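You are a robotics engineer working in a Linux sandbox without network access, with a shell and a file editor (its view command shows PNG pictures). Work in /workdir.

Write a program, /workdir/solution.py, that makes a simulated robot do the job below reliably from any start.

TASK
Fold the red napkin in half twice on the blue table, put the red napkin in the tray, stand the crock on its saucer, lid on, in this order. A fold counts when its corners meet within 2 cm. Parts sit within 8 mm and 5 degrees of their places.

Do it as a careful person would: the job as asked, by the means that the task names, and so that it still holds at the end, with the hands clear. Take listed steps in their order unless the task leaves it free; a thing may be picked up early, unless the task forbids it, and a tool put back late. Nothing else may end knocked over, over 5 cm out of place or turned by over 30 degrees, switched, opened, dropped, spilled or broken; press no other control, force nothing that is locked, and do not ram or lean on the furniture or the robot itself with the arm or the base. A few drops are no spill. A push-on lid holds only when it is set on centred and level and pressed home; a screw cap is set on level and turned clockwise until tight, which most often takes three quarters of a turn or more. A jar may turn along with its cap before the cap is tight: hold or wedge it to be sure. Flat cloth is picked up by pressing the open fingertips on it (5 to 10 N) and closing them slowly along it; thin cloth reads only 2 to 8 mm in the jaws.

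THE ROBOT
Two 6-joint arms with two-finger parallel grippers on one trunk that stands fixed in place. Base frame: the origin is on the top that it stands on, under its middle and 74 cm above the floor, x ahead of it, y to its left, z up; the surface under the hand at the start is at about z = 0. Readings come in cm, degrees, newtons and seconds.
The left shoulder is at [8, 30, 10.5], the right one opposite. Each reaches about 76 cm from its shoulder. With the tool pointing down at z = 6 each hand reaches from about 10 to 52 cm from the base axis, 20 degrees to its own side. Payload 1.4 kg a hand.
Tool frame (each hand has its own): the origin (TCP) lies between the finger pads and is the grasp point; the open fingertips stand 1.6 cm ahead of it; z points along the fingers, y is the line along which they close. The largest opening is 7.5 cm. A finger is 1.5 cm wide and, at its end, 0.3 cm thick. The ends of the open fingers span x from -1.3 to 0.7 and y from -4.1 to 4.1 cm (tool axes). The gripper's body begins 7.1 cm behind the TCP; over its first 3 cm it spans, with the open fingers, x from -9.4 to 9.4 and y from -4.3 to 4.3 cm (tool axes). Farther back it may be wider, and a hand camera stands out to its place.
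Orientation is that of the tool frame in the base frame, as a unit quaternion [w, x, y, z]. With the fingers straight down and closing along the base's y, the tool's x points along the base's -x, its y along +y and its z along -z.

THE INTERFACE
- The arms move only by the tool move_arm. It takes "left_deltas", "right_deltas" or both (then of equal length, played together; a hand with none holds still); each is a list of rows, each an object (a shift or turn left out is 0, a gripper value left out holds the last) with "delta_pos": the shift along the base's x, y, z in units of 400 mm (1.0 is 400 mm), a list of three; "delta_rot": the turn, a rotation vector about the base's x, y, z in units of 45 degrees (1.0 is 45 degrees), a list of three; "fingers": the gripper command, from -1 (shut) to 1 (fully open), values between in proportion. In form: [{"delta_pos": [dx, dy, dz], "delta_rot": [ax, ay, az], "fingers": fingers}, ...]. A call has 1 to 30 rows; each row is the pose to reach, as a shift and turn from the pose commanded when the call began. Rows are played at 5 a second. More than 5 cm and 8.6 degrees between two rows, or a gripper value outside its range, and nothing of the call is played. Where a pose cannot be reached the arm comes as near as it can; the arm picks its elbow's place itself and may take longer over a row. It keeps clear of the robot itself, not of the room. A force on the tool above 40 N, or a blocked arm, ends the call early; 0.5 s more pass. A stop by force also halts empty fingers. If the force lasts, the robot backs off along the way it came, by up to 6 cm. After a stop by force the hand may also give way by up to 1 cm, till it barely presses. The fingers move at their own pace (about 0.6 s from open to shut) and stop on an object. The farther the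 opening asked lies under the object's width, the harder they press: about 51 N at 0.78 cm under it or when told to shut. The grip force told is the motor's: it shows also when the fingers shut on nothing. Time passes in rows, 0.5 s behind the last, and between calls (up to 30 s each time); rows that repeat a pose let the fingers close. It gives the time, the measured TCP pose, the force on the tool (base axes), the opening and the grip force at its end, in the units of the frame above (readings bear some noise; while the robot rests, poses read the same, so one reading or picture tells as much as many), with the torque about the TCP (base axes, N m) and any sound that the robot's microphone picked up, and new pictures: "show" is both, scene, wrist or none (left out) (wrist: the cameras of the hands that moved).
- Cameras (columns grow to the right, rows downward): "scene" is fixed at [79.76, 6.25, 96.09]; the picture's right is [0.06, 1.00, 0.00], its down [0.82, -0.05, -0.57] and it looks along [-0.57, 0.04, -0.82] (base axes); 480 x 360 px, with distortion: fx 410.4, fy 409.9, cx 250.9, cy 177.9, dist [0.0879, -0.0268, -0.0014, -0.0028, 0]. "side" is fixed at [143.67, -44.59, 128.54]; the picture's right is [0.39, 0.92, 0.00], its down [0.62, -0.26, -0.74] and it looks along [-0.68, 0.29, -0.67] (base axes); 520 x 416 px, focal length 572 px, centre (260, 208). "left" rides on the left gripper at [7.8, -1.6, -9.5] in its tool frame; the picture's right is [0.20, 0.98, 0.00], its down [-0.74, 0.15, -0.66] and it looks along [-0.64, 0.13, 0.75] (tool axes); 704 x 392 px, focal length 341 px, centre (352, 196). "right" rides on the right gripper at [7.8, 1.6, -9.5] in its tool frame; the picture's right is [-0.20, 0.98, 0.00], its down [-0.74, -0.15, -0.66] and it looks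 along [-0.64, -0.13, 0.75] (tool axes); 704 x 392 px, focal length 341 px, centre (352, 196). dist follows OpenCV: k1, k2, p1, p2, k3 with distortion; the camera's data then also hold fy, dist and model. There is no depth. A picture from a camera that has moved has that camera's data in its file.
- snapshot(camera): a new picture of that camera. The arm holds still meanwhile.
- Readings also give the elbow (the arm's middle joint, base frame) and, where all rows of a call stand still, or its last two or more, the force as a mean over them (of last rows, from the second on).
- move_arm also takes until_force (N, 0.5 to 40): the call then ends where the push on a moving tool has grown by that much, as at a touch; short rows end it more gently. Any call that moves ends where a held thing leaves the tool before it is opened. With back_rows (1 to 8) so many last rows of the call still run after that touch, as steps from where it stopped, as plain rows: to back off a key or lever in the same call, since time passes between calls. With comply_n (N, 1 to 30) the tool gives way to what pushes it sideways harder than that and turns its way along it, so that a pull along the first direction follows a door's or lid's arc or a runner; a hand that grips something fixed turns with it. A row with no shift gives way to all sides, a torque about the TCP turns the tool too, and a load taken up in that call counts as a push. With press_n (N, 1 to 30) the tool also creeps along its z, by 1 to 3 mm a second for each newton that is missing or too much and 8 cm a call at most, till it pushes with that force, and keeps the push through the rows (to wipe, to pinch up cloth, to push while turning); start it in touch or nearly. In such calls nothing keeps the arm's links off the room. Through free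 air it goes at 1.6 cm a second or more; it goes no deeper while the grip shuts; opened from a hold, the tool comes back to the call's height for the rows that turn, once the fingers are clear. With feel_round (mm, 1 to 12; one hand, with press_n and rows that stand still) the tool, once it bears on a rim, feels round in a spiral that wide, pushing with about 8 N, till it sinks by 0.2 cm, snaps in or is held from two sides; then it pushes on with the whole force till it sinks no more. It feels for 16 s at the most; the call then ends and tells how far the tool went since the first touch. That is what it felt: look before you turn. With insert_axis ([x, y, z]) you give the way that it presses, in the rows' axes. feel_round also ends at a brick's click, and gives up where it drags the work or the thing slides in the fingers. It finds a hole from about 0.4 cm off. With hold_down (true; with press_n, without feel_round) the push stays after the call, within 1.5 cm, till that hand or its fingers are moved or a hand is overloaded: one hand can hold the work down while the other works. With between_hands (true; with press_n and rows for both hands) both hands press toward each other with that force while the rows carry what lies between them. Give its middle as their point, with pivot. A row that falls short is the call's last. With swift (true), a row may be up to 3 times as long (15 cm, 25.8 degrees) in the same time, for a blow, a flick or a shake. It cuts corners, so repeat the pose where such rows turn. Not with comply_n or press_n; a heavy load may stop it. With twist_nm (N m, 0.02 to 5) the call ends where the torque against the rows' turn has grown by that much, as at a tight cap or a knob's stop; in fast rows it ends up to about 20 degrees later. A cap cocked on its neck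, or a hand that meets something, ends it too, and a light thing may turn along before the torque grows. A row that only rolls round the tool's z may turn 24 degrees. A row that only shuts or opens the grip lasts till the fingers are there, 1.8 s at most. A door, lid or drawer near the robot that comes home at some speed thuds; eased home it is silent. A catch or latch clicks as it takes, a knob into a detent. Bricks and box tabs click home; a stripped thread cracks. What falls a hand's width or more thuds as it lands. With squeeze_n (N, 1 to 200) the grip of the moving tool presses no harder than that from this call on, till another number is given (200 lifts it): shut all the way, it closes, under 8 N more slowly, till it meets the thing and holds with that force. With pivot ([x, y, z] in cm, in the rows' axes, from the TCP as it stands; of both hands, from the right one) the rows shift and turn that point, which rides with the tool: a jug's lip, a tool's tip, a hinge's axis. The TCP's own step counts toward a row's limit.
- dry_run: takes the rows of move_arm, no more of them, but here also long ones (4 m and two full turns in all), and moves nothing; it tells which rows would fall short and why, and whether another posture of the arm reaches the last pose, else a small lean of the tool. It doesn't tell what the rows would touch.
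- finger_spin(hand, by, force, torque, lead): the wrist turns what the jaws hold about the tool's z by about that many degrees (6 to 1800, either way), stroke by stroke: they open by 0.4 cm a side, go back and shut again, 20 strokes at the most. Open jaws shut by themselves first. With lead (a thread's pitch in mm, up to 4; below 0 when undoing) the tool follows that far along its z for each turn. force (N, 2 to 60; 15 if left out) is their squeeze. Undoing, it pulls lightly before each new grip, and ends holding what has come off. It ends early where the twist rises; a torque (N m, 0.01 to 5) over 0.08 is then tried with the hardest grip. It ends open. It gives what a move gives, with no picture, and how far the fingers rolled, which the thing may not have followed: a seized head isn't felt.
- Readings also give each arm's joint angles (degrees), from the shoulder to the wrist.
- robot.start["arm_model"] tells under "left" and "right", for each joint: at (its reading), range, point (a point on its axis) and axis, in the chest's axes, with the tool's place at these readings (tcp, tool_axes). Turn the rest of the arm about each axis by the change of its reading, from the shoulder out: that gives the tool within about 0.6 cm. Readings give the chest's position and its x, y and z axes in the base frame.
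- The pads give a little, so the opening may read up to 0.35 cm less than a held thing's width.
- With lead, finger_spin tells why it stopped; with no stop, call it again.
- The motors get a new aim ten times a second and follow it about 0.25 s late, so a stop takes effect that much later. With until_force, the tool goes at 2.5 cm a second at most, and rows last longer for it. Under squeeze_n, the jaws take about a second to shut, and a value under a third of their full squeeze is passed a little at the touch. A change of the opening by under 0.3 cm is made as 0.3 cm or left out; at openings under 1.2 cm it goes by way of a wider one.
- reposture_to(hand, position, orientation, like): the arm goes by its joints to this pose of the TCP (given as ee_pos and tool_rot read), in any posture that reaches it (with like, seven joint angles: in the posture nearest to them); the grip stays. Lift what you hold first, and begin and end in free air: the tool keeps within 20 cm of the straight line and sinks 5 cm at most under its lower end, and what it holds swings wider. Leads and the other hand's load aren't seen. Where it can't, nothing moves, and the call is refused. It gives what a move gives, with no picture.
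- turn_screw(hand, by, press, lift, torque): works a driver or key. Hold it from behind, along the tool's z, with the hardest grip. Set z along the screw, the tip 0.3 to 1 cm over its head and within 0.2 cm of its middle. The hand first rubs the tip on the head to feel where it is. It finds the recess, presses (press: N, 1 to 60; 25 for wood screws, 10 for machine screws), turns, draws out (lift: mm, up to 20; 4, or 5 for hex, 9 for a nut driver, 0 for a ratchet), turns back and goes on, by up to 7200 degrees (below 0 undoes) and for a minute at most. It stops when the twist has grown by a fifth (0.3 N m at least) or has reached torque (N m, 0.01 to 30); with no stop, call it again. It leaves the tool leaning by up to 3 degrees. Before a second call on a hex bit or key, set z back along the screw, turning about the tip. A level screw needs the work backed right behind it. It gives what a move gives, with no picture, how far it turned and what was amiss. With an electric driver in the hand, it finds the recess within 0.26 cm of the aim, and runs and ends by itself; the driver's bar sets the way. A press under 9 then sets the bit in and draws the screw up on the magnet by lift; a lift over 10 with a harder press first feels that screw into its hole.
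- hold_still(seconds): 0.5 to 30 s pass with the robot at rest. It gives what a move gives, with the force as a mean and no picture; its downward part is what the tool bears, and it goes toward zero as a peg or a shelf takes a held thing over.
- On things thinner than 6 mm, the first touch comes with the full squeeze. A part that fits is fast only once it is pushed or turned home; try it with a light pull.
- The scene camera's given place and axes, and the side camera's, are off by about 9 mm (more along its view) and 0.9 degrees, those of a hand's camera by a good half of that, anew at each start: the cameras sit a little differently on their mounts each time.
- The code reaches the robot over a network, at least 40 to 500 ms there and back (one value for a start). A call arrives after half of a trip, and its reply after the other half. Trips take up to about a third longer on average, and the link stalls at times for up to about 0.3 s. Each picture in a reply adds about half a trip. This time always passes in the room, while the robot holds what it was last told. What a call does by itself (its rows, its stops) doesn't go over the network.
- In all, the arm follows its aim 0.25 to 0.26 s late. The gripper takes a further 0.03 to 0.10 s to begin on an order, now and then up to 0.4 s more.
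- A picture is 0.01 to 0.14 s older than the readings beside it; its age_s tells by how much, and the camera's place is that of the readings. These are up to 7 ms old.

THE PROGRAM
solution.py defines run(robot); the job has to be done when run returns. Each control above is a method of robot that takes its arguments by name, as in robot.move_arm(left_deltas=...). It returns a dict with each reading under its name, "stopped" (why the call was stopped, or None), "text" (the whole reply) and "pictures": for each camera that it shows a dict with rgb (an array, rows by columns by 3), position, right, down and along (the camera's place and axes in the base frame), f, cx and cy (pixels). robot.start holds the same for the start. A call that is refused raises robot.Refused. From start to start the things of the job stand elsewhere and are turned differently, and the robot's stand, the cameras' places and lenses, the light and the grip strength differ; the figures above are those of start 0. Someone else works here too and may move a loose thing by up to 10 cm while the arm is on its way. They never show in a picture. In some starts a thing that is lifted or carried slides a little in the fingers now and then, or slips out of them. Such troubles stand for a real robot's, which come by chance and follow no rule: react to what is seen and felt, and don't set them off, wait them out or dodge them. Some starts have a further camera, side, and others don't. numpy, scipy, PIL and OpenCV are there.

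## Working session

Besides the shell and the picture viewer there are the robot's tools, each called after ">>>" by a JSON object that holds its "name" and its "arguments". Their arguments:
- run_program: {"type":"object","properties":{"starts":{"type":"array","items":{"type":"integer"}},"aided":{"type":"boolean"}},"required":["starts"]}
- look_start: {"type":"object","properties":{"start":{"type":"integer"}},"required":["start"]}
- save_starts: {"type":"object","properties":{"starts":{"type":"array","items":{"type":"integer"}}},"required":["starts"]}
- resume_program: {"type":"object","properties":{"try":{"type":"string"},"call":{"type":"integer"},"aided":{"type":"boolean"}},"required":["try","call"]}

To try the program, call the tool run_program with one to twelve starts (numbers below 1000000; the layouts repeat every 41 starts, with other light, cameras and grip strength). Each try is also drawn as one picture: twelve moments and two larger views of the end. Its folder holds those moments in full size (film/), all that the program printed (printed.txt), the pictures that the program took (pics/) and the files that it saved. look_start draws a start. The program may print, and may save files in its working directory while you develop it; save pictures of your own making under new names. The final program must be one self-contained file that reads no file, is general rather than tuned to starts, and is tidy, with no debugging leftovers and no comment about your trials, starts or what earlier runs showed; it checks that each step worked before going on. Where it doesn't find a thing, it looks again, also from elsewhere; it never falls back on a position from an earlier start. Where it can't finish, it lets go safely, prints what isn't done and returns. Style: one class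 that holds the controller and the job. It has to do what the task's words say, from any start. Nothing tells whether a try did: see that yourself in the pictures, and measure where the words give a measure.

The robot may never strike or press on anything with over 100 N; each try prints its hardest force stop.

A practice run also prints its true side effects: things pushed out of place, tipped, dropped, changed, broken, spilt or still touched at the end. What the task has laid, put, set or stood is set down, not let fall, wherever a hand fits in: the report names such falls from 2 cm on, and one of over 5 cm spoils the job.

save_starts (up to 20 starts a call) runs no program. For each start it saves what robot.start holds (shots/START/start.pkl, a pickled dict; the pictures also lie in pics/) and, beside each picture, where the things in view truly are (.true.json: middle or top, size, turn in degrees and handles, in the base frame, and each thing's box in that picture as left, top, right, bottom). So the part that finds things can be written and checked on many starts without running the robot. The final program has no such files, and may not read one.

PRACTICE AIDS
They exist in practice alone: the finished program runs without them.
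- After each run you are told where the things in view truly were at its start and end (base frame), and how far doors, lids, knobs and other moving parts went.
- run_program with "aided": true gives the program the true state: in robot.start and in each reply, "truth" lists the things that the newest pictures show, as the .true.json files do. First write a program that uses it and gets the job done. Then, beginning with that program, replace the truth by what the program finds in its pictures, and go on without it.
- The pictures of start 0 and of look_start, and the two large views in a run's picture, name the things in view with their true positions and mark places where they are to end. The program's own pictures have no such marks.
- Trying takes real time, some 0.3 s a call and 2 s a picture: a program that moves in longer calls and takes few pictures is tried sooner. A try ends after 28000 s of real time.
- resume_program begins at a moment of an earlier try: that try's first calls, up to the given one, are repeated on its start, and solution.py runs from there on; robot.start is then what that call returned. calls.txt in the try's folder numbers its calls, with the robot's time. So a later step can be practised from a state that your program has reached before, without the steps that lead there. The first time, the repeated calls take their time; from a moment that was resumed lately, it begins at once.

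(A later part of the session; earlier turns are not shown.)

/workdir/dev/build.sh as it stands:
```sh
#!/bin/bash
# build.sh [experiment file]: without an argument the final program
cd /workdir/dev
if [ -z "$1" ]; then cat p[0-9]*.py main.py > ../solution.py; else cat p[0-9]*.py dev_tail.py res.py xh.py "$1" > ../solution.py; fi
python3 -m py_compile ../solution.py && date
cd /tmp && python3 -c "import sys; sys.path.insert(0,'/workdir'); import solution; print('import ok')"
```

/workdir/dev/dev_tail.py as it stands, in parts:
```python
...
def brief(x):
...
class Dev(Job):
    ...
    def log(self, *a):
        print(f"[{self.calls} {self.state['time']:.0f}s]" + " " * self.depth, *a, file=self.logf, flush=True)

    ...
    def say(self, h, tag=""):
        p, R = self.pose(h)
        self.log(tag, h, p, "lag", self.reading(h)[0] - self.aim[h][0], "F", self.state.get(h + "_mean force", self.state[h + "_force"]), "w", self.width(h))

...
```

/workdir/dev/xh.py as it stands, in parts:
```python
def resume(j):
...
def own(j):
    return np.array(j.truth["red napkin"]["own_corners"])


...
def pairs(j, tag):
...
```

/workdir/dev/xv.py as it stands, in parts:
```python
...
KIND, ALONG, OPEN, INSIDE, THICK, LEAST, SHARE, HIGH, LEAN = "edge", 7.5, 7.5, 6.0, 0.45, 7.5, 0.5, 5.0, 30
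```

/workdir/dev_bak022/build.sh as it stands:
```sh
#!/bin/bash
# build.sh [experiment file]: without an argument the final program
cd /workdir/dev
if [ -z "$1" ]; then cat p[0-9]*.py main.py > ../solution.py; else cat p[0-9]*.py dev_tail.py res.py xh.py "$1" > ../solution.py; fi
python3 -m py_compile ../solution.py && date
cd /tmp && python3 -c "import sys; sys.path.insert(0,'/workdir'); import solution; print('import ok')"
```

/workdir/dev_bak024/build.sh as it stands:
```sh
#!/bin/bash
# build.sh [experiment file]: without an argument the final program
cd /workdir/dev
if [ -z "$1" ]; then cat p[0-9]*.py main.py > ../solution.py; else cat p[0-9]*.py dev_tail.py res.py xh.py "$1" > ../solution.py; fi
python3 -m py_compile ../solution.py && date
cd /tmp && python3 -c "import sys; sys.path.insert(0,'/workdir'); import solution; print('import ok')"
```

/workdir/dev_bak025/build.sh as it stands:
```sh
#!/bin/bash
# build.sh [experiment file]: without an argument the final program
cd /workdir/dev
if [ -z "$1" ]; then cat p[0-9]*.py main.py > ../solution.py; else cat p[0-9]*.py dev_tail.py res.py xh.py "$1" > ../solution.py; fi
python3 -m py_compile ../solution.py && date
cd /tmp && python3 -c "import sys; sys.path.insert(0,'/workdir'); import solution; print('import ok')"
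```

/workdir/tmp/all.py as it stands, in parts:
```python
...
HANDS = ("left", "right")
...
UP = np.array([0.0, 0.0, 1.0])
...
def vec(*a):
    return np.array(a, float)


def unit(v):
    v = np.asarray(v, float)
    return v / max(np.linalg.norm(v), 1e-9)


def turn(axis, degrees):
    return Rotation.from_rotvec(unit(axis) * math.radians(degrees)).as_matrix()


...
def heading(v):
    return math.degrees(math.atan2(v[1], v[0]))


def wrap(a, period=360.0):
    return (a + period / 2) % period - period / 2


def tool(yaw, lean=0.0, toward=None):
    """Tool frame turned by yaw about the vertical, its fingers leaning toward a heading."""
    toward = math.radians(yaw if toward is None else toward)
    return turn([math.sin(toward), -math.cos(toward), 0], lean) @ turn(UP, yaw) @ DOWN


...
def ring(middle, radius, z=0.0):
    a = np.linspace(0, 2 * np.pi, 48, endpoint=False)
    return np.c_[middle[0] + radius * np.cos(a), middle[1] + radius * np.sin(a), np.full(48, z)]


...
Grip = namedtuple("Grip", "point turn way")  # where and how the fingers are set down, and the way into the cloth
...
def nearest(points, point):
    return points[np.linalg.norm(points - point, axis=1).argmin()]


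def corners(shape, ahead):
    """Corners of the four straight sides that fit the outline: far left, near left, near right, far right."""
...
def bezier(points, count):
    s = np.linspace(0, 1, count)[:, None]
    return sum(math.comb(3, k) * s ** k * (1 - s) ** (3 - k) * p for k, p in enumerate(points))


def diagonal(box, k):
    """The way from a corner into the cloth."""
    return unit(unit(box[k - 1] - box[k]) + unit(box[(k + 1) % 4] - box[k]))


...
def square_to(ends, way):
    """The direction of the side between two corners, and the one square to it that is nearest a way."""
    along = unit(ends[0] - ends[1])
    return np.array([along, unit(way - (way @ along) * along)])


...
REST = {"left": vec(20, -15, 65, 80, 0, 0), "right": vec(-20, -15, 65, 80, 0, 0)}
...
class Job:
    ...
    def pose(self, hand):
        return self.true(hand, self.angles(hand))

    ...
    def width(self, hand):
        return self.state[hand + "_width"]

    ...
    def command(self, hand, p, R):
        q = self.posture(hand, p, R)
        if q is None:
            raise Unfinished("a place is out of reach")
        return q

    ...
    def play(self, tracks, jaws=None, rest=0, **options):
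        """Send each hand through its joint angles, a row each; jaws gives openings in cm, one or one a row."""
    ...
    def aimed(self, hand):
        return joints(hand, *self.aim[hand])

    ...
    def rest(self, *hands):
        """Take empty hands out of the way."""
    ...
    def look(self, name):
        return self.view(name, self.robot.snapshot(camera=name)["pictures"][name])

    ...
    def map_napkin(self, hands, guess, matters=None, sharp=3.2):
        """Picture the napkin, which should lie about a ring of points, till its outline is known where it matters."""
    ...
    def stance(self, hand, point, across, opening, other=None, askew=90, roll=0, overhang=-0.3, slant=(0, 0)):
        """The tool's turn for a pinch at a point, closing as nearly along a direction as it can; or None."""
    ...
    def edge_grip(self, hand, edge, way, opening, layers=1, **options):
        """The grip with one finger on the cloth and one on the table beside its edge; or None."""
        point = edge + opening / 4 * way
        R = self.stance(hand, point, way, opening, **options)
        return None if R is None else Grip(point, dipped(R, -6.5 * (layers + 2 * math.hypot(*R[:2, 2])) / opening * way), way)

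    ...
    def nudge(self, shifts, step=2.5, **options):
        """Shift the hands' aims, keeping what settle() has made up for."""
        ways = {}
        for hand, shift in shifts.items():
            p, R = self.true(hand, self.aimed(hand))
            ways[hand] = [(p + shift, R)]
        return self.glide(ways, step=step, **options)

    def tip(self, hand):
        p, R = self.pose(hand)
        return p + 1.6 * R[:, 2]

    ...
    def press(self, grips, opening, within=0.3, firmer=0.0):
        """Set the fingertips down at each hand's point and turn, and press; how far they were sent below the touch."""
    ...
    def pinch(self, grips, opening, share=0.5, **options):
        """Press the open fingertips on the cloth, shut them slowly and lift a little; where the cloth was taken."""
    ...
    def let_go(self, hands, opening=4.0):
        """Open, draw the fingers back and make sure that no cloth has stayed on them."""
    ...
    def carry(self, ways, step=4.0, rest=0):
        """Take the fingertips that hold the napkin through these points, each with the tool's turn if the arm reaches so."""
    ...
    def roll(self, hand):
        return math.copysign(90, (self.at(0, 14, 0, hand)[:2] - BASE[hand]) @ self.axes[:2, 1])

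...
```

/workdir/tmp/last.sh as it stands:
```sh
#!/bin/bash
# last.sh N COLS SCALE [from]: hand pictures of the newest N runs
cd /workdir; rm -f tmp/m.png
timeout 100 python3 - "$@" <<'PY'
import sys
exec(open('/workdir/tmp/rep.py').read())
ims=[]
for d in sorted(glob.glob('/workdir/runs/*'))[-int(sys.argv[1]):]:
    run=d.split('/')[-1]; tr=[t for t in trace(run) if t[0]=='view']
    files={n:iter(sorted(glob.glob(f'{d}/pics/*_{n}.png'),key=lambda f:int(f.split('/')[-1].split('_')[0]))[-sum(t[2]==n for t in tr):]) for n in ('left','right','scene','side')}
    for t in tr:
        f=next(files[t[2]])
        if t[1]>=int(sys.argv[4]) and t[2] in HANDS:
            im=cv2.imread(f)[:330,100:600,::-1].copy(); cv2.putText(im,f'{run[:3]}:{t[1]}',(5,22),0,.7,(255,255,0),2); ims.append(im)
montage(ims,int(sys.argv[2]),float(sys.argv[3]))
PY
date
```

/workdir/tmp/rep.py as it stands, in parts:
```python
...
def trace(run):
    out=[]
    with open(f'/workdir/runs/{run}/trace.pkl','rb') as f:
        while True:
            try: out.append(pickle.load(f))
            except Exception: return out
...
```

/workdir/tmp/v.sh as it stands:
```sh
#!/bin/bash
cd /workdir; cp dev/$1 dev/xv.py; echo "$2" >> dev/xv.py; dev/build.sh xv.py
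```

>>> {"name": "resume_program", "arguments": {"try": "026_start1804", "call": 206, "aided": true}}

```text
start 1804: the program ran to its end; ended at 320 s after 27 calls; force stops 0; side effects: none; picture: runs/031_start1804/film.png
truly, at the start (base frame, cm): red napkin middle [37.9, 9.1, 2.0], its own corners [[44.2, 6.7, 0.1], [40.2, 15.4, 0.1], [29.0, 13.9, 0.2], [40.5, 4.3, 2.8]], 18% lying open; blue table top [19.5, 10.0, 0.0], turned 90.0 degrees; tray tray top [38.0, 45.0, 0.6], turned 90.0 degrees; saucer middle [38.6, -16.1, 0.8], turned 8.0 degrees; soup crock middle [27.6, -35.5, 3.3], turned 54.0 degrees; crock lid middle [14.9, -9.9, 2.0], turned -35.0 degrees; tray middle [38.0, 45.0, 1.1], turned 90.0 degrees
truly, at the end (base frame, cm): red napkin middle [36.6, 46.1, 1.8], its own corners [[43.0, 37.8, 1.4], [44.0, 38.9, 0.7], [44.1, 41.9, 0.7], [42.9, 39.0, 0.8]], 15% lying open; blue table top [19.5, 10.0, 0.0], turned 90.0 degrees; tray tray top [38.0, 45.0, 0.6], turned 90.0 degrees; saucer middle [38.6, -16.1, 0.8], turned 8.0 degrees; soup crock middle [27.6, -35.5, 3.3], turned 54.0 degrees; crock lid middle [14.9, -9.9, 2.0], turned -35.0 degrees; tray middle [38.0, 45.0, 1.1], turned 90.0 degrees
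[0 278s] variant corner 7.5 5.5 4.2 0.45 5.5 0.5 5.0 30
[8 287s] P before (2.0, 2.5) [0.  0.  0.8] [1.6 1.  0.1] [1.8 1.6 0.2] [1.5 1.1 0.2] top 2.2
[16 300s] shut left [28.74  7.04  1.88] lag [-0.19  0.09  1.68] F [-5.4, 4.53, 8.78] w 0.39
[18 302s] P lifted (1.9, 2.5) [0.  0.  0.8] [1.5 0.9 0.1] [1.8 1.6 0.3] [1.5 1.  0.2] top 3.3
[21 315s] P held (3.1, 3.9) [0. 0. 2.] [0.8 0.4 0.7] [1.1 3.5 0.7] [-0.3  0.7  0.9] top 4.1
[27 320s] P tray (3.0, 4.3) [0.  0.  1.4] [1.  1.1 0.7] [1.1 4.1 0.7] [-0.1  1.2  0.8] top 5.2
```

```bash
cd /workdir && tmp/v.sh x19.py 'KIND, ALONG, OPEN, INSIDE, THICK, LEAST, SHARE, HIGH, LEAN = "edge", 7.5, 7.5, 6.0, 0.45, 7.5, 0.5, 5.0, 30'
```

```text
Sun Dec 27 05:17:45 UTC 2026
import ok
```

>>> {"name": "resume_program", "arguments": {"try": "026_start1804", "call": 206, "aided": true}}

```text
start 1804: the program ran to its end; ended at 316 s after 28 calls; force stops 0; side effects: none; picture: runs/032_start1804/film.png
truly, at the start (base frame, cm): red napkin middle [37.9, 9.1, 2.0], its own corners [[44.2, 6.7, 0.1], [40.2, 15.4, 0.1], [29.0, 13.9, 0.2], [40.5, 4.3, 2.8]], 18% lying open; blue table top [19.5, 10.0, 0.0], turned 90.0 degrees; tray tray top [38.0, 45.0, 0.6], turned 90.0 degrees; saucer middle [38.6, -16.1, 0.8], turned 8.0 degrees; soup crock middle [27.6, -35.5, 3.3], turned 54.0 degrees; crock lid middle [14.9, -9.9, 2.0], turned -35.0 degrees; tray middle [38.0, 45.0, 1.1], turned 90.0 degrees
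truly, at the end (base frame, cm): red napkin middle [38.5, 43.1, 1.0], its own corners [[44.4, 34.3, 1.5], [46.1, 34.5, 0.7], [47.4, 39.1, 0.7], [46.2, 36.8, 0.7]], 28% lying open; blue table top [19.5, 10.0, 0.0], turned 90.0 degrees; tray tray top [38.0, 45.0, 0.6], turned 90.0 degrees; saucer middle [38.6, -16.1, 0.8], turned 8.0 degrees; soup crock middle [27.6, -35.5, 3.3], turned 54.0 degrees; crock lid middle [14.9, -9.9, 2.0], turned -35.0 degrees; tray middle [38.0, 45.0, 1.1], turned 90.0 degrees
[0 278s] variant edge 7.5 7.5 6.0 0.45 7.5 0.5 5.0 30
[8 287s] P before (2.0, 2.5) [0.  0.  0.8] [1.6 1.  0.1] [1.8 1.6 0.2] [1.5 1.1 0.2] top 2.2
[16 299s] shut left [33.18  5.76  1.78] lag [-0.25  0.59  1.88] F [-4.74, 6.35, 7.21] w 0.86
[18 300s] P lifted (1.9, 2.6) [0.  0.  0.7] [1.5 1.5 0.1] [1.7 1.9 0.3] [1.4 1.2 0.1] top 4.6
[20 306s] P held (2.7, 5.8) [0.  0.  1.5] [1.8 0.2 0.7] [3.  4.9 0.7] [1.8 2.5 0.7] top 5.4
[28 315s] P tray (2.6, 5.7) [0.  0.  1.5] [1.7 0.2 0.7] [3.  4.8 0.7] [1.8 2.5 0.7] top 2.8
```

```bash
cd /workdir && tmp/last.sh 2 4 0.8 9
```

```text
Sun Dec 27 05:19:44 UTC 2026
```

View /workdir/tmp/m.png

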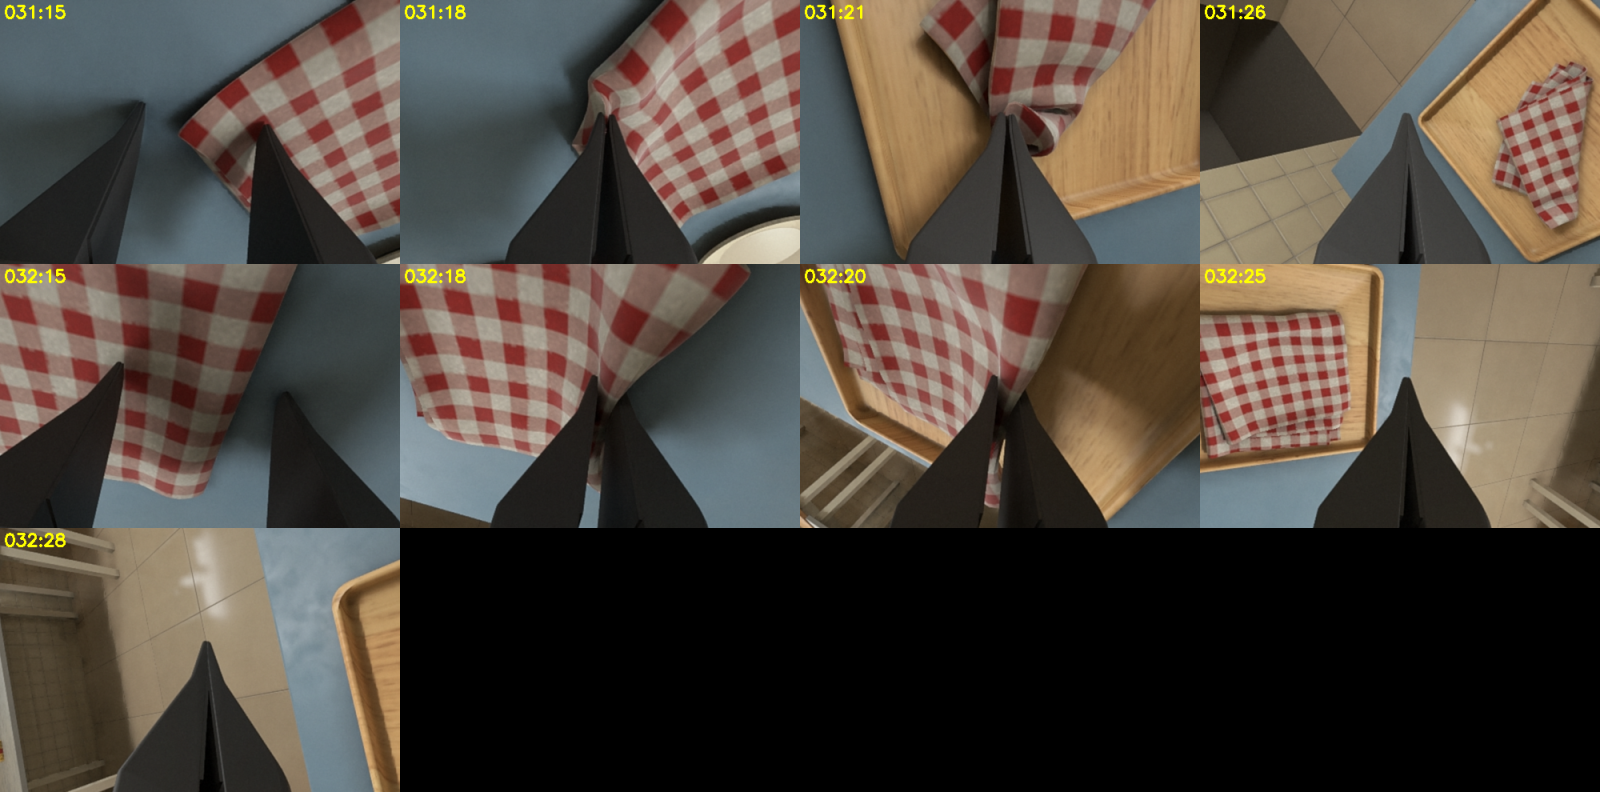

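```bash
cd /workdir && cat > dev/x20.py <<'EOF'


def experiment(j):
    try:
        trial(j)
    finally:
        print("".join(l[:150].rstrip() + "\n" for l in open("log.txt") if " P " in l or "] shut" in l or "!" in l and "joint 6" not in l or "variant" in l))


def trial(j):
    resume(j)
    j.log("variant", KIND, ALONG, OPEN, INSIDE, HIGH, LEAN)
    j.look("scene")
    C = own(j)
    shape = j.map_napkin(HANDS, ring(j.places["napkin"], 10, 1.0), sharp=4.0)
    box = corners(shape, j.axes[:, 0])
    box = np.roll(box, -np.linalg.norm(box - C[:, :2].mean(0), axis=1).argmin(), 0)
    if (box[3] - box[0])[1] < (box[1] - box[0])[1]:
        box = box[[0, 3, 2, 1]]
    j.log("box", brief(box))

    def note(tag, *cams):
        for c in cams or ("scene",):
            j.look(c)
        pairs(j, tag)
    pairs(j, "before")
    hand = "left"
    inner = square_to(box[2:], box[0] - box[3])[1] if KIND == "edge" else diagonal(box, 2)
    edge = box[2] + ALONG * unit(box[3] - box[2]) if KIND == "edge" else nearest(shape.rim, box[2])
    j.rest("right")
    across, point = vec(-inner[1], inner[0]), edge + INSIDE * inner
    R = j.stance(hand, point, across, OPEN, REST["right"], askew=0, roll=-45)
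    point = point + 0.2 * R[:2, 0]
    j.pinch({hand: Grip(point, R, across)}, OPEN, share=0, within=0.2)
    j.say(hand, "shut")
    note("lifted", hand)
    tray, spot, R = j.places["tray"], j.tip(hand)[:2], j.pose(hand)[1]
    lead = np.linalg.norm(spot - box.mean(0))
    way = max((turn(UP, tray[2] + 90 * k + 45 * (KIND != "edge"))[:2, 0] for k in range(4)), key=lambda w: w @ (unit(tray[:2] - spot) - 0.5 * inner))
    end = tray[:2] + (lead + 0.8) * way
    far = np.linalg.norm(end - spot)
    curve = bezier([spot, spot - far / 4 * inner, end - far / 2.5 * way, end], 9)
    left = np.r_[np.cumsum(np.linalg.norm(np.diff(curve, axis=0), axis=1)[::-1])[::-1], 0]
    stops = []
    for k in range(1, 9):
        ahead = unit(curve[min(k + 1, 8)] - curve[k - 1]) if k < 8 else way
        spin = turn(UP, wrap(heading(ahead) - heading(-inner)))
        stops.append((vec(*curve[k], min(HIGH, 1.6 + left[k] / 3)), turn(np.cross(UP, vec(*ahead, 0)), LEAN * min(1, k / 3, (8 - k) / 2)) @ spin @ R))
    j.log("roll", [round(j.command(hand, p - 1.6 * Q[:, 2], Q)[5]) for p, Q in stops])
    j.carry({hand: stops}, step=2.0)
    note("held", hand)
    j.let_go([hand], 3.0)
    shape = j.map_napkin([hand], ring(tray, 10, 1.6), sharp=4.0)
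    pairs(j, "tray")


EOF
tmp/v.sh x20.py 'KIND, ALONG, OPEN, INSIDE, HIGH, LEAN = "edge", 7.5, 5.0, 0.6, 4.5, 0'
```

```text
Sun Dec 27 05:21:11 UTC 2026
import ok
```

>>> {"name": "resume_program", "arguments": {"try": "026_start1804", "call": 206, "aided": true}}

```text
start 1804: the program ran to its end; ended at 317 s after 25 calls; force stops 0; side effects: none; picture: runs/033_start1804/film.png
truly, at the start (base frame, cm): red napkin middle [37.9, 9.1, 2.0], its own corners [[44.2, 6.7, 0.1], [40.2, 15.4, 0.1], [29.0, 13.9, 0.2], [40.5, 4.3, 2.8]], 18% lying open; blue table top [19.5, 10.0, 0.0], turned 90.0 degrees; tray tray top [38.0, 45.0, 0.6], turned 90.0 degrees; saucer middle [38.6, -16.1, 0.8], turned 8.0 degrees; soup crock middle [27.6, -35.5, 3.3], turned 54.0 degrees; crock lid middle [14.9, -9.9, 2.0], turned -35.0 degrees; tray middle [38.0, 45.0, 1.1], turned 90.0 degrees
truly, at the end (base frame, cm): red napkin middle [37.1, 44.5, 1.2], its own corners [[41.7, 35.0, 1.4], [43.7, 35.4, 0.7], [46.9, 41.4, 0.7], [42.9, 35.8, 0.8]], 27% lying open; blue table top [19.5, 10.0, 0.0], turned 90.0 degrees; tray tray top [38.0, 45.0, 0.6], turned 90.0 degrees; saucer middle [38.6, -16.1, 0.8], turned 8.0 degrees; soup crock middle [27.6, -35.5, 3.3], turned 54.0 degrees; crock lid middle [14.9, -9.9, 2.0], turned -35.0 degrees; tray middle [38.0, 45.0, 1.1], turned 90.0 degrees
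[0 278s] variant edge 7.5 5.0 0.6 4.5 0
[8 287s] P before (2.0, 2.5) [0.  0.  0.8] [1.6 1.  0.1] [1.8 1.6 0.2] [1.5 1.1 0.2] top 2.2
[16 306s] shut left [31.98 10.77  2.77] lag [-0.32  0.18 -0.68] F [0.0, -0.5, -1.5] w 0.16
[17 306s] P lifted (3.2, 5.2) [0.  0.  0.7] [1.6 1.1 0.1] [1.4 5.  0.1] [1.1 1.8 0.2] top 3.9
[19 311s] P held (6.8, 8.2) [0.  0.  1.4] [2.  0.4 0.7] [5.  6.5 0.7] [1.2 0.8 0.8] top 3.8
[25 316s] P tray (6.8, 8.3) [0.  0.  1.4] [2.  0.4 0.7] [5.2 6.4 0.7] [1.2 0.8 0.8] top 3.9
```

```bash
cd /workdir && grep roll runs/033*/log.txt; tmp/last.sh 1 4 0.8 9
```

```text
[17 306s] roll [52, 67, 81, 94, 105, 112, 111, 111]
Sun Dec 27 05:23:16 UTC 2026
```

View /workdir/tmp/m.png

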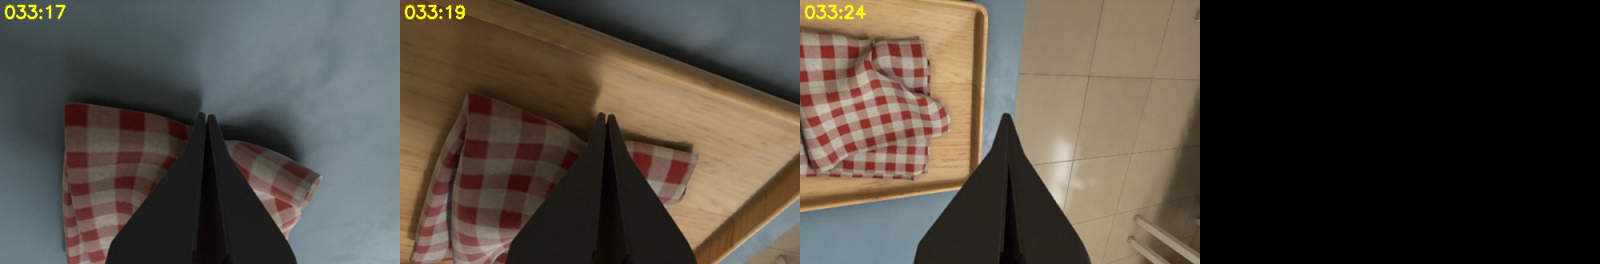

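```bash
cd /workdir && cat > dev/x21.py <<'EOF'


def experiment(j):
    try:
        trial(j)
    finally:
        print("".join(l[:150].rstrip() + "\n" for l in open("log.txt") if " P " in l or "] shut" in l or "!" in l and "joint 6" not in l or "variant" in l or "] tug" in l))


def trial(j):
    resume(j)
    j.log("variant", OPEN, INSIDE, HIGH, LEAN, BACK, TUG)
    j.look("scene")
    C = own(j)
    shape = j.map_napkin(HANDS, ring(j.places["napkin"], 10, 1.0), sharp=4.0)
    box = corners(shape, j.axes[:, 0])
    box = np.roll(box, -np.linalg.norm(box - C[:, :2].mean(0), axis=1).argmin(), 0)
    if (box[3] - box[0])[1] < (box[1] - box[0])[1]:
        box = box[[0, 3, 2, 1]]
    j.log("box", brief(box))

    def note(tag, *cams):
        for c in cams or ("scene",):
            j.look(c)
        pairs(j, tag)
    pairs(j, "before")
    hand = "left"
    inner = square_to(box[2:], box[0] - box[3])[1]
    edge = box[2:].mean(0)
    j.rest("right")
    grip = j.edge_grip(hand, edge + (INSIDE - 0.75 * OPEN) * inner, inner, OPEN, 4, other=REST["right"], askew=20)
    j.pinch({hand: grip}, OPEN, within=0.2)
    j.say(hand, "shut")
    note("lifted", hand)
    tray, spot, R = j.places["tray"], j.tip(hand)[:2], j.pose(hand)[1]
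    way = max((turn(UP, tray[2] + 90 * k)[:2, 0] for k in range(4)), key=lambda w: w @ (unit(tray[:2] - spot) - 0.5 * inner))
    end = tray[:2] + 9.0 * way
    far = np.linalg.norm(end - spot)
    curve = bezier([spot, spot - far / 4 * inner, end - far / 2.5 * way, end], 9)
    left = np.r_[np.cumsum(np.linalg.norm(np.diff(curve, axis=0), axis=1)[::-1])[::-1], 0]
    stops = []
    for k in range(1, 9):
        ahead = unit(curve[min(k + 1, 8)] - curve[k - 1]) if k < 8 else way
        upright = tool(heading(R[:, 1]) - 90 + wrap(heading(way) - heading(-inner)) * min(1, k / 6))
        stops.append((vec(*curve[k], min(HIGH, 2.6 + left[k] / 3)), turn(np.cross(UP, vec(*ahead, 0)), LEAN) @ upright))
    j.carry({hand: stops}, step=2.0)
    note("held", hand)
    for s, z in BACK:
        j.carry({hand: [(vec(*(end - s * way), z), upright)]}, step=1.0)
        note(f"back {(end - j.tip(hand)[:2]) @ way:.1f}", hand)
    j.let_go([hand], 3.0)
    shape = j.map_napkin([hand], ring(tray, 10, 1.6), sharp=4.0)
    pairs(j, "tray")
    for inset, opening, firmer in TUG:
        C = own(j)
        D, goal = C[TOP, :2], np.delete(C, TOP, 0)[:, :2].mean(0)
        into = unit(vec(*j.truth["red napkin"]["centre"][:2]) - D)
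        point = D + inset * into
        across = vec(-into[1], into[0]) if opening < 0 else into
        opening = abs(opening)
        R = j.stance(hand, point, across, opening, REST["right"], askew=20)
        depth = j.press({hand: Grip(point, R, across)}, opening, within=0.2, firmer=firmer)[hand]
        j.log("tug", goal - D, "force", j.state["left_force"])
        widths = np.linspace(opening, 1.3, 3)[1:]
        j.play({hand: [j.aimed(hand)] * 3}, {hand: np.r_[widths, 0]})
        j.nudge({hand: (depth + 1.0) * UP})
        j.log("tug width", j.width(hand))
        note("pinched", hand)
        j.nudge({hand: vec(*(goal - D), 0)}, step=1.0)
        j.nudge({hand: vec(0, 0, -1.0 - depth / 2)}, step=1.0)
        note("moved", hand)
        j.play({hand: [j.aimed(hand)] * 3}, {hand: np.linspace(1.3, opening + 0.5, 3)})
        j.nudge({hand: 7 * UP})
        shape = j.map_napkin([hand], ring(tray, 10, 1.6), sharp=4.0)
        pairs(j, "tugged")


EOF
tmp/v.sh x21.py 'OPEN, INSIDE, HIGH, LEAN, BACK, TUG, TOP = 5.0, 3.75, 5.0, 0, [(1.5, 2.8), (3, 2.2), (4.2, 1.5)], [], 2'
```

```text
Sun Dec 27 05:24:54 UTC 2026
import ok
```

>>> {"name": "resume_program", "arguments": {"try": "026_start1804", "call": 206, "aided": true}}

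```text
start 1804: the program ran to its end; ended at 314 s after 31 calls; force stops 0; side effects: none; picture: runs/034_start1804/film.png
truly, at the start (base frame, cm): red napkin middle [37.9, 9.1, 2.0], its own corners [[44.2, 6.7, 0.1], [40.2, 15.4, 0.1], [29.0, 13.9, 0.2], [40.5, 4.3, 2.8]], 18% lying open; blue table top [19.5, 10.0, 0.0], turned 90.0 degrees; tray tray top [38.0, 45.0, 0.6], turned 90.0 degrees; saucer middle [38.6, -16.1, 0.8], turned 8.0 degrees; soup crock middle [27.6, -35.5, 3.3], turned 54.0 degrees; crock lid middle [14.9, -9.9, 2.0], turned -35.0 degrees; tray middle [38.0, 45.0, 1.1], turned 90.0 degrees
truly, at the end (base frame, cm): red napkin middle [38.9, 45.6, 1.2], its own corners [[45.1, 38.0, 1.4], [46.7, 38.7, 0.7], [49.5, 43.0, 0.7], [46.8, 39.3, 0.7]], 27% lying open; blue table top [19.5, 10.0, 0.0], turned 90.0 degrees; tray tray top [38.0, 45.0, 0.6], turned 90.0 degrees; saucer middle [38.6, -16.1, 0.8], turned 8.0 degrees; soup crock middle [27.6, -35.5, 3.3], turned 54.0 degrees; crock lid middle [14.9, -9.9, 2.0], turned -35.0 degrees; tray middle [38.0, 45.0, 1.1], turned 90.0 degrees
[0 278s] variant 5.0 3.75 5.0 0 [(1.5, 2.8), (3, 2.2), (4.2, 1.5)] []
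[8 287s] P before (2.0, 2.5) [0.  0.  0.8] [1.6 1.  0.1] [1.8 1.6 0.2] [1.5 1.1 0.2] top 2.2
[16 299s] shut left [33.45  6.76  3.88] lag [-0.1   0.14  0.43] F [-4.9, 4.2, -1.7] w 0.18
[17 299s] P lifted (2.7, 4.9) [0.  0.  0.8] [1.4 1.1 0.1] [2.2 4.3 0.1] [1.4 1.7 0.1] top 3.7
[19 304s] P held (5.1, 7.1) [0.  0.  1.4] [1.7 0.6 0.7] [4.4 5.5 0.7] [1.7 1.2 0.7] top 4.1
[21 306s] P back 1.1 (5.0, 7.1) [0.  0.  1.4] [1.7 0.6 0.7] [4.5 5.4 0.7] [1.7 1.2 0.7] top 4.2
[23 307s] P back 2.6 (4.7, 6.7) [0.  0.  1.4] [1.6 0.5 0.7] [4.4 5.  0.7] [1.6 1.2 0.7] top 4.4
[25 308s] P back 3.8 (4.6, 6.7) [0.  0.  1.3] [1.6 0.7 0.7] [4.4 5.  0.7] [1.7 1.3 0.7] top 5.0
[31 314s] P tray (4.6, 6.7) [0.  0.  1.4] [1.6 0.7 0.7] [4.4 5.  0.7] [1.7 1.3 0.7] top 4.2
```

```bash
cd /workdir && tmp/v.sh x21.py 'OPEN, INSIDE, HIGH, LEAN, BACK, TUG, TOP = 5.0, 3.75, 5.0, 0, [], [(5.0, 3.5, -0.3)], 2'
```

```text
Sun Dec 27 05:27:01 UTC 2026
import ok
```

>>> {"name": "resume_program", "arguments": {"try": "026_start1804", "call": 206, "aided": true}}

```text
start 1804: the program ran to its end; ended at 332 s after 42 calls; force stops 0; side effects: none; picture: runs/035_start1804/film.png
truly, at the start (base frame, cm): red napkin middle [37.9, 9.1, 2.0], its own corners [[44.2, 6.7, 0.1], [40.2, 15.4, 0.1], [29.0, 13.9, 0.2], [40.5, 4.3, 2.8]], 18% lying open; blue table top [19.5, 10.0, 0.0], turned 90.0 degrees; tray tray top [38.0, 45.0, 0.6], turned 90.0 degrees; saucer middle [38.6, -16.1, 0.8], turned 8.0 degrees; soup crock middle [27.6, -35.5, 3.3], turned 54.0 degrees; crock lid middle [14.9, -9.9, 2.0], turned -35.0 degrees; tray middle [38.0, 45.0, 1.1], turned 90.0 degrees
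truly, at the end (base frame, cm): red napkin middle [36.6, 46.8, 0.9], its own corners [[40.9, 37.8, 1.3], [42.8, 38.0, 0.7], [42.9, 39.1, 1.7], [42.5, 38.3, 0.8]], 26% lying open; blue table top [19.5, 10.0, 0.0], turned 90.0 degrees; tray tray top [38.0, 45.0, 0.6], turned 90.0 degrees; saucer middle [38.6, -16.1, 0.8], turned 8.0 degrees; soup crock middle [27.6, -35.5, 3.3], turned 54.0 degrees; crock lid middle [14.9, -9.9, 2.0], turned -35.0 degrees; tray middle [38.0, 45.0, 1.1], turned 90.0 degrees
[0 278s] variant 5.0 3.75 5.0 0 [] [(5.0, 3.5, -0.3)]
[8 287s] P before (2.0, 2.5) [0.  0.  0.8] [1.6 1.  0.1] [1.8 1.6 0.2] [1.5 1.1 0.2] top 2.2
[16 299s] shut left [33.76  6.68  3.72] lag [0.04 0.23 0.38] F [-5.8, 4.4, -1.9] w 0.18
[17 299s] P lifted (2.3, 4.0) [0.  0.  0.8] [1.6 0.9 0.1] [2.2 3.3 0.1] [1.5 1.1 0.2] top 4.5
[19 305s] P held (4.2, 5.6) [0.  0.  1.4] [1.9 0.4 0.7] [3.6 4.2 0.7] [1.3 0.7 0.8] top 5.5
[27 316s] P tray (4.0, 5.5) [0.  0.  1.4] [1.9 0.4 0.7] [3.7 4.  0.7] [1.3 0.7 0.8] top 2.7
[31 321s] tug [-2.63 -3.63] force [4.2, 2.7, 8.2]
[33 324s] tug width 0.0
[34 324s] P pinched (2.7, 3.5) [0.  0.  1.3] [1.8 0.5 0.7] [0.9 3.4 1.1] [1.4 0.8 0.8] top 2.7
[35 324s]    ! move_arm ['stopped in row 5 (left hand): the held thing left the tool; the commanded pose is now the measured one']
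[37 327s] P moved (1.6, 2.4) [0.  0.  1.3] [1.8 0.4 0.7] [1.7 1.6 1.7] [1.4 0.7 0.8] top 2.9
[42 332s] P tugged (1.7, 2.4) [0.  0.  1.3] [1.9 0.2 0.7] [2.  1.3 1.7] [1.6 0.5 0.8] top 2.8
```

```bash
cd /workdir && tmp/last.sh 2 4 0.8 9
```

```text
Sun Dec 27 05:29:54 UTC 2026
```

View /workdir/tmp/m.png

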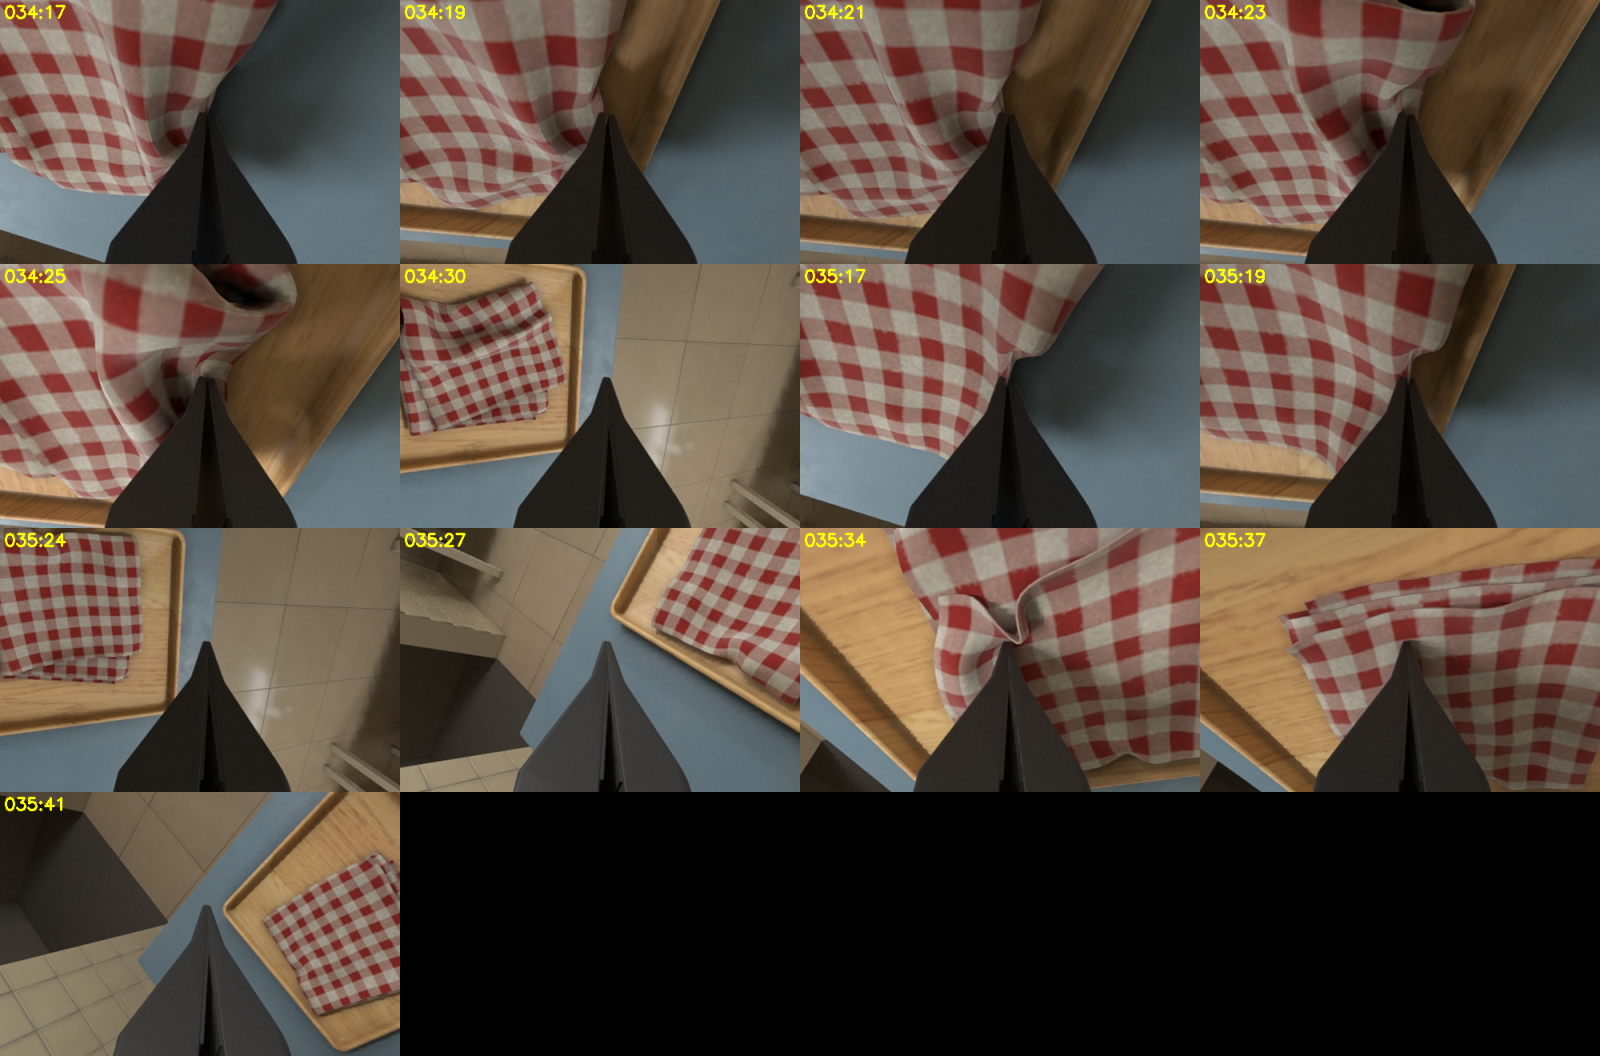

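```bash
cd /workdir && cat > tmp/g3.py <<'EOF'
import sys
exec(open('/workdir/tmp/rep.py').read())
# corners in the napkin's frame through the steps of folding
for d in sorted(glob.glob(f'/workdir/runs/{sys.argv[1]}_*')):
    run=d.split('/')[-1]; E=[t for t in trace(run) if t[0]=='ev']
    print('==',run)
    for _,call,tag,e in E:
        C=e['C']
        if tag=='flat':
            box=e['box']; idx=[int(np.linalg.norm(C[:,:2]-b,axis=1).argmin()) for b in box]; M=np.array([unit(box[0]-box[3]+box[1]-box[2]),unit(box[0]-box[1]+box[3]-box[2])]); n=0
            print(call,'flat',idx,' '.join(f"{np.round((C[i,:2]-b)@M.T,1)}z{C[i,2]}" for i,b in zip(idx,box)))
        elif tag in('held','released','stroked','check','pinched') and np.linalg.norm(C[idx[0]]-C[idx[3]])>20:
            a=unit(C[idx[0],:2]-C[idx[3],:2]); M=np.array([a,(a[1],-a[0])])
            if tag!='pinched' and n<4: print(call,tag,' | '.join(f"{np.round((C[idx[t],:2]-C[idx[b],:2])@M.T*(s,1),1)} z {C[idx[t],2]} {C[idx[b],2]}" for t,b,s in((1,0,1),(2,3,-1))), *(['short',np.round(e['short'],1).tolist(),'base',*[np.round((C[idx[b],:2]-e['box'][b])@M.T*(s,1),1) for b,s in((0,1),(3,-1))]] if tag=='check' else []))
            n+=tag=='check' and 9
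EOF
timeout 200 python3 tmp/g3.py 026
```

```text
== 026_start1804
114 flat [2, 3, 0, 1] [-0.3 -0.1]z0.2 [-0.4  0.3]z0.7 [ 0.3 -0. ]z0.1 [-0.3  0.2]z0.1
130 held [-1.1 -2.8] z 2.8 0.2 | [-1.7 -3.4] z 1.9 0.1
134 released [-1.1 -1.1] z 1.0 0.2 | [-0.8 -1.8] z 1.6 0.1
158 stroked [-0.7 -0.7] z 1.1 0.2 | [-0.  -1.6] z 1.3 0.1
167 check [-0.7 -0.7] z 1.1 0.2 | [-0.  -1.6] z 1.3 0.1 short [[0.6, 1.0], [0.2, -0.4]] base [-0.5 -0.1] [-0.3  0.1]
== 026_start1806
139 flat [0, 3, 2, 1] [-0.4  0.5]z0.6 [-0.7  0.2]z0.1 [0.8 0.2]z0.1 [ 0.4 -0.6]z0.1
155 held [-1.4 -3.7] z 2.6 0.6 | [-2.7 -2.8] z 1.8 0.1
159 released [-0.8 -2.1] z 1.5 0.4 | [-1.7 -0.9] z 1.6 0.1
184 stroked [ 0.  -1.1] z 1.7 0.5 | [-1.3 -0.2] z 1.4 0.1
191 check [ 0.  -1.1] z 1.7 0.5 | [-1.3 -0.2] z 1.4 0.1 short [[-0.1, 0.4], [0.4, 0.5]] base [-0.6  0.1] [0.1 0.4]
== 026_start1807
118 flat [0, 1, 2, 3] [-0.6 -0.1]z0.2 [-1.   1.1]z0.9 [0.5 0.2]z0.5 [ 0.4 -0.2]z0.6
134 held [-1.7 -2.1] z 3.8 0.2 | [-1.5 -2.3] z 4.3 0.6
138 released [-0.7 -0.4] z 0.3 0.2 | [-0.6  0.2] z 1.4 0.6
157 stroked [ 0.3 -0.4] z 0.3 0.4 | [-0.6  0.4] z 1.0 0.7
166 check [ 0.3 -0.4] z 0.3 0.4 | [-0.6  0.4] z 1.0 0.7 short [[-0.1, 0.4], [0.4, 0.5]] base [-0.5  0.2] [-0.3 -0.1]
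== 026_start1809
203 flat [2, 3, 0, 1] [-0.6 -0.2]z0.1 [-0.6  0.9]z0.2 [0.4 0.3]z0.8 [ 0.6 -0.7]z1.5
219 held [-1.6 -3.3] z 2.6 0.1 | [-0.2 -2. ] z 3.6 1.6
223 released [-0.7 -1.5] z 1.2 0.1 | [0.2 0. ] z 1.8 1.5
246 stroked [ 0.  -0.9] z 1.0 0.1 | [ 0.4 -0. ] z 1.2 1.1
255 check [ 0.  -0.9] z 1.0 0.1 | [ 0.4 -0. ] z 1.2 1.1 short [[-0.1, 0.8], [-0.1, 0.7]] base [-0.4 -0.1] [-0.4  0.1]
== 026_start1813
110 flat [1, 2, 3, 0] [-0.1 -0.9]z0.8 [-0.7  0. ]z0.5 [2.  1.5]z1.5 [0.2 0.1]z0.1
126 held [-0.5 -2.4] z 2.9 1.0 | [-2.  -1.7] z 2.8 0.1
130 released [-0.   0.1] z 0.3 0.2 | [-0.9 -0.2] z 0.2 0.1
178 stroked [-0.1  0.1] z 0.1 0.1 | [-0.7  0.1] z 0.1 0.1
185 check [-0.1  0.1] z 0.1 0.1 | [-0.7  0.1] z 0.1 0.1 short [[-0.1, 0.2], [0.2, 0.6]] base [-0.2 -0.3] [0.  0.3]
== 026_start1815
120 flat [1, 2, 3, 0] [-0.4 -0.6]z0.7 [-0.6  0.4]z0.8 [0.6 0.9]z1.7 [-0.2  0.1]z0.1
136 held [-0.4 -2.6] z 3.8 0.6 | [-0.9 -3. ] z 3.6 0.1
140 released [ 0.5 -0.1] z 1.1 0.7 | [-0.6 -0.5] z 0.7 0.1
192 stroked [ 0.3 -0.3] z 0.5 0.6 | [-0.8 -0.4] z 0.5 0.1
199 check [ 0.3 -0.3] z 0.5 0.6 | [-0.8 -0.4] z 0.5 0.1 short [[-0.1, 0.7], [0.6, 0.5]] base [-0.8  0.3] [ 0.3 -0. ]
== 026_start1817
127 flat [1, 2, 3, 0] [-0.6 -0.4]z0.9 [-0.3 -0.2]z0.1 [ 0.4 -0.1]z0.3 [ 0.5 -0.2]z0.1
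143 held [-0.7 -3.2] z 2.0 0.9 | [-1.1 -2.9] z 2.4 0.1
147 released [ 0.4 -1. ] z 1.1 1.0 | [-0.9 -1.9] z 1.0 0.1
188 stroked [ 0.2 -0.8] z 1.0 0.8 | [-0.4 -1.5] z 1.2 0.1
197 check [ 0.2 -0.8] z 1.0 0.8 | [-0.4 -1.5] z 1.2 0.1 short [[0.0, 0.8], [0.2, 1.4]] base [-0.2  0.2] [-0.1  0. ]
== 026_start1819
118 flat [1, 2, 3, 0] [-0.3  0.2]z0.7 [-0.7  0.7]z1.3 [0.8 0.8]z0.2 [-0.2  0.1]z0.1
133 held [ 0.7 -3.5] z 3.9 0.7 | [-2.5 -3.5] z 2.1 0.1
137 released [ 0.5 -0.4] z 0.2 0.3 | [-1.7 -2.4] z 1.0 0.1
162 stroked [ 0.4 -0.4] z 0.2 0.2 | [-1.1 -1.5] z 1.1 0.1
167 check [ 0.4 -0.4] z 0.2 0.2 | [-1.1 -1.5] z 1.1 0.1 short [[0.0, 0.5], [0.2, 1.4]] base [-0.3  0.7] [ 0.2 -0.1]
== 026_start1825
167 flat [2, 3, 0, 1] [-0.8 -0.8]z0.1 [0.8 1.5]z0.7 [1.7 0.1]z0.1 [-0.  -0.1]z0.6
198 held [-6.2 -6.3] z 2.4 0.1 | [-3.3 -3.9] z 1.3 0.6
202 released [-3.4 -6.7] z 2.5 0.1 | [-4.6 -6.9] z 0.2 0.6
225 stroked [-2.9 -7.8] z 0.2 0.1 | [-3.4 -7.6] z 0.2 0.3
234 check [-2.9 -7.8] z 0.2 0.1 | [-3.4 -7.6] z 0.2 0.3 short [[1.1, -0.2], [0.0, 1.4]] base [-0.2 -1.7] [0.1 0.3]
== 026_start1826
125 flat [2, 3, 0, 1] [ 0.1 -0.1]z0.1 [-0.2  0.7]z1.2 [0.9 0.2]z0.1 [ 1.1 -0.1]z1.0
155 held [-1.  -2.7] z 3.4 0.1 | [-1.4 -3.6] z 1.8 0.9
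159 released [-0.5 -0.5] z 0.2 0.1 | [-0.2 -2.3] z 1.8 0.9
182 stroked [-0.6 -0.5] z 0.2 0.1 | [ 0.2 -1.9] z 1.4 0.8
191 check [-0.6 -0.5] z 0.2 0.1 | [ 0.2 -1.9] z 1.4 0.8 short [[0.6, 0.7], [-0.1, -0.3]] base [-0.4 -0.3] [-0.7  0.4]
== 026_start1831
141 flat [0, 1, 2, 3] [-0.3 -0.2]z0.1 [-1.   0.7]z1.4 [0.8 0.8]z1.0 [ 0.5 -0.2]z1.2
157 held [-5.4 -3. ] z 4.2 0.1 | [  2.6 -10.8] z 4.1 1.2
161 released [-5.5 -0.1] z 0.2 0.1 | [  3.8 -10.2] z 1.1 1.2
196 stroked [-4.1 -1.9] z 0.1 0.1 | [ 3.4 -9.8] z 0.9 1.3
205 check [-4.1 -1.9] z 0.1 0.1 | [ 3.4 -9.8] z 0.9 1.3 short [[-0.0, 1.0], [1.2, 1.4]] base [-0.4 -0.1] [-4.8 -0.3]
== 026_start1834
160 flat [0, 1, 2, 3] [-0.9  0.2]z0.1 [-0.7  0.4]z1.1 [ 0.6 -0. ]z0.1 [ 0.9 -1. ]z0.7
176 held [-0.6 -2.9] z 4.1 0.1 | [-1.3 -2. ] z 2.3 0.6
180 released [-0.   0.8] z 0.1 0.1 | [-0.  -0.2] z 1.9 0.7
203 stroked [-0.   0.8] z 0.1 0.1 | [0.6 0.2] z 0.9 0.5
210 check [-0.   0.8] z 0.1 0.1 | [0.6 0.2] z 0.9 0.5 short [[0.5, -0.0], [-0.1, -0.2]] base [-0.7 -0.8] [-0.7  0.1]
```

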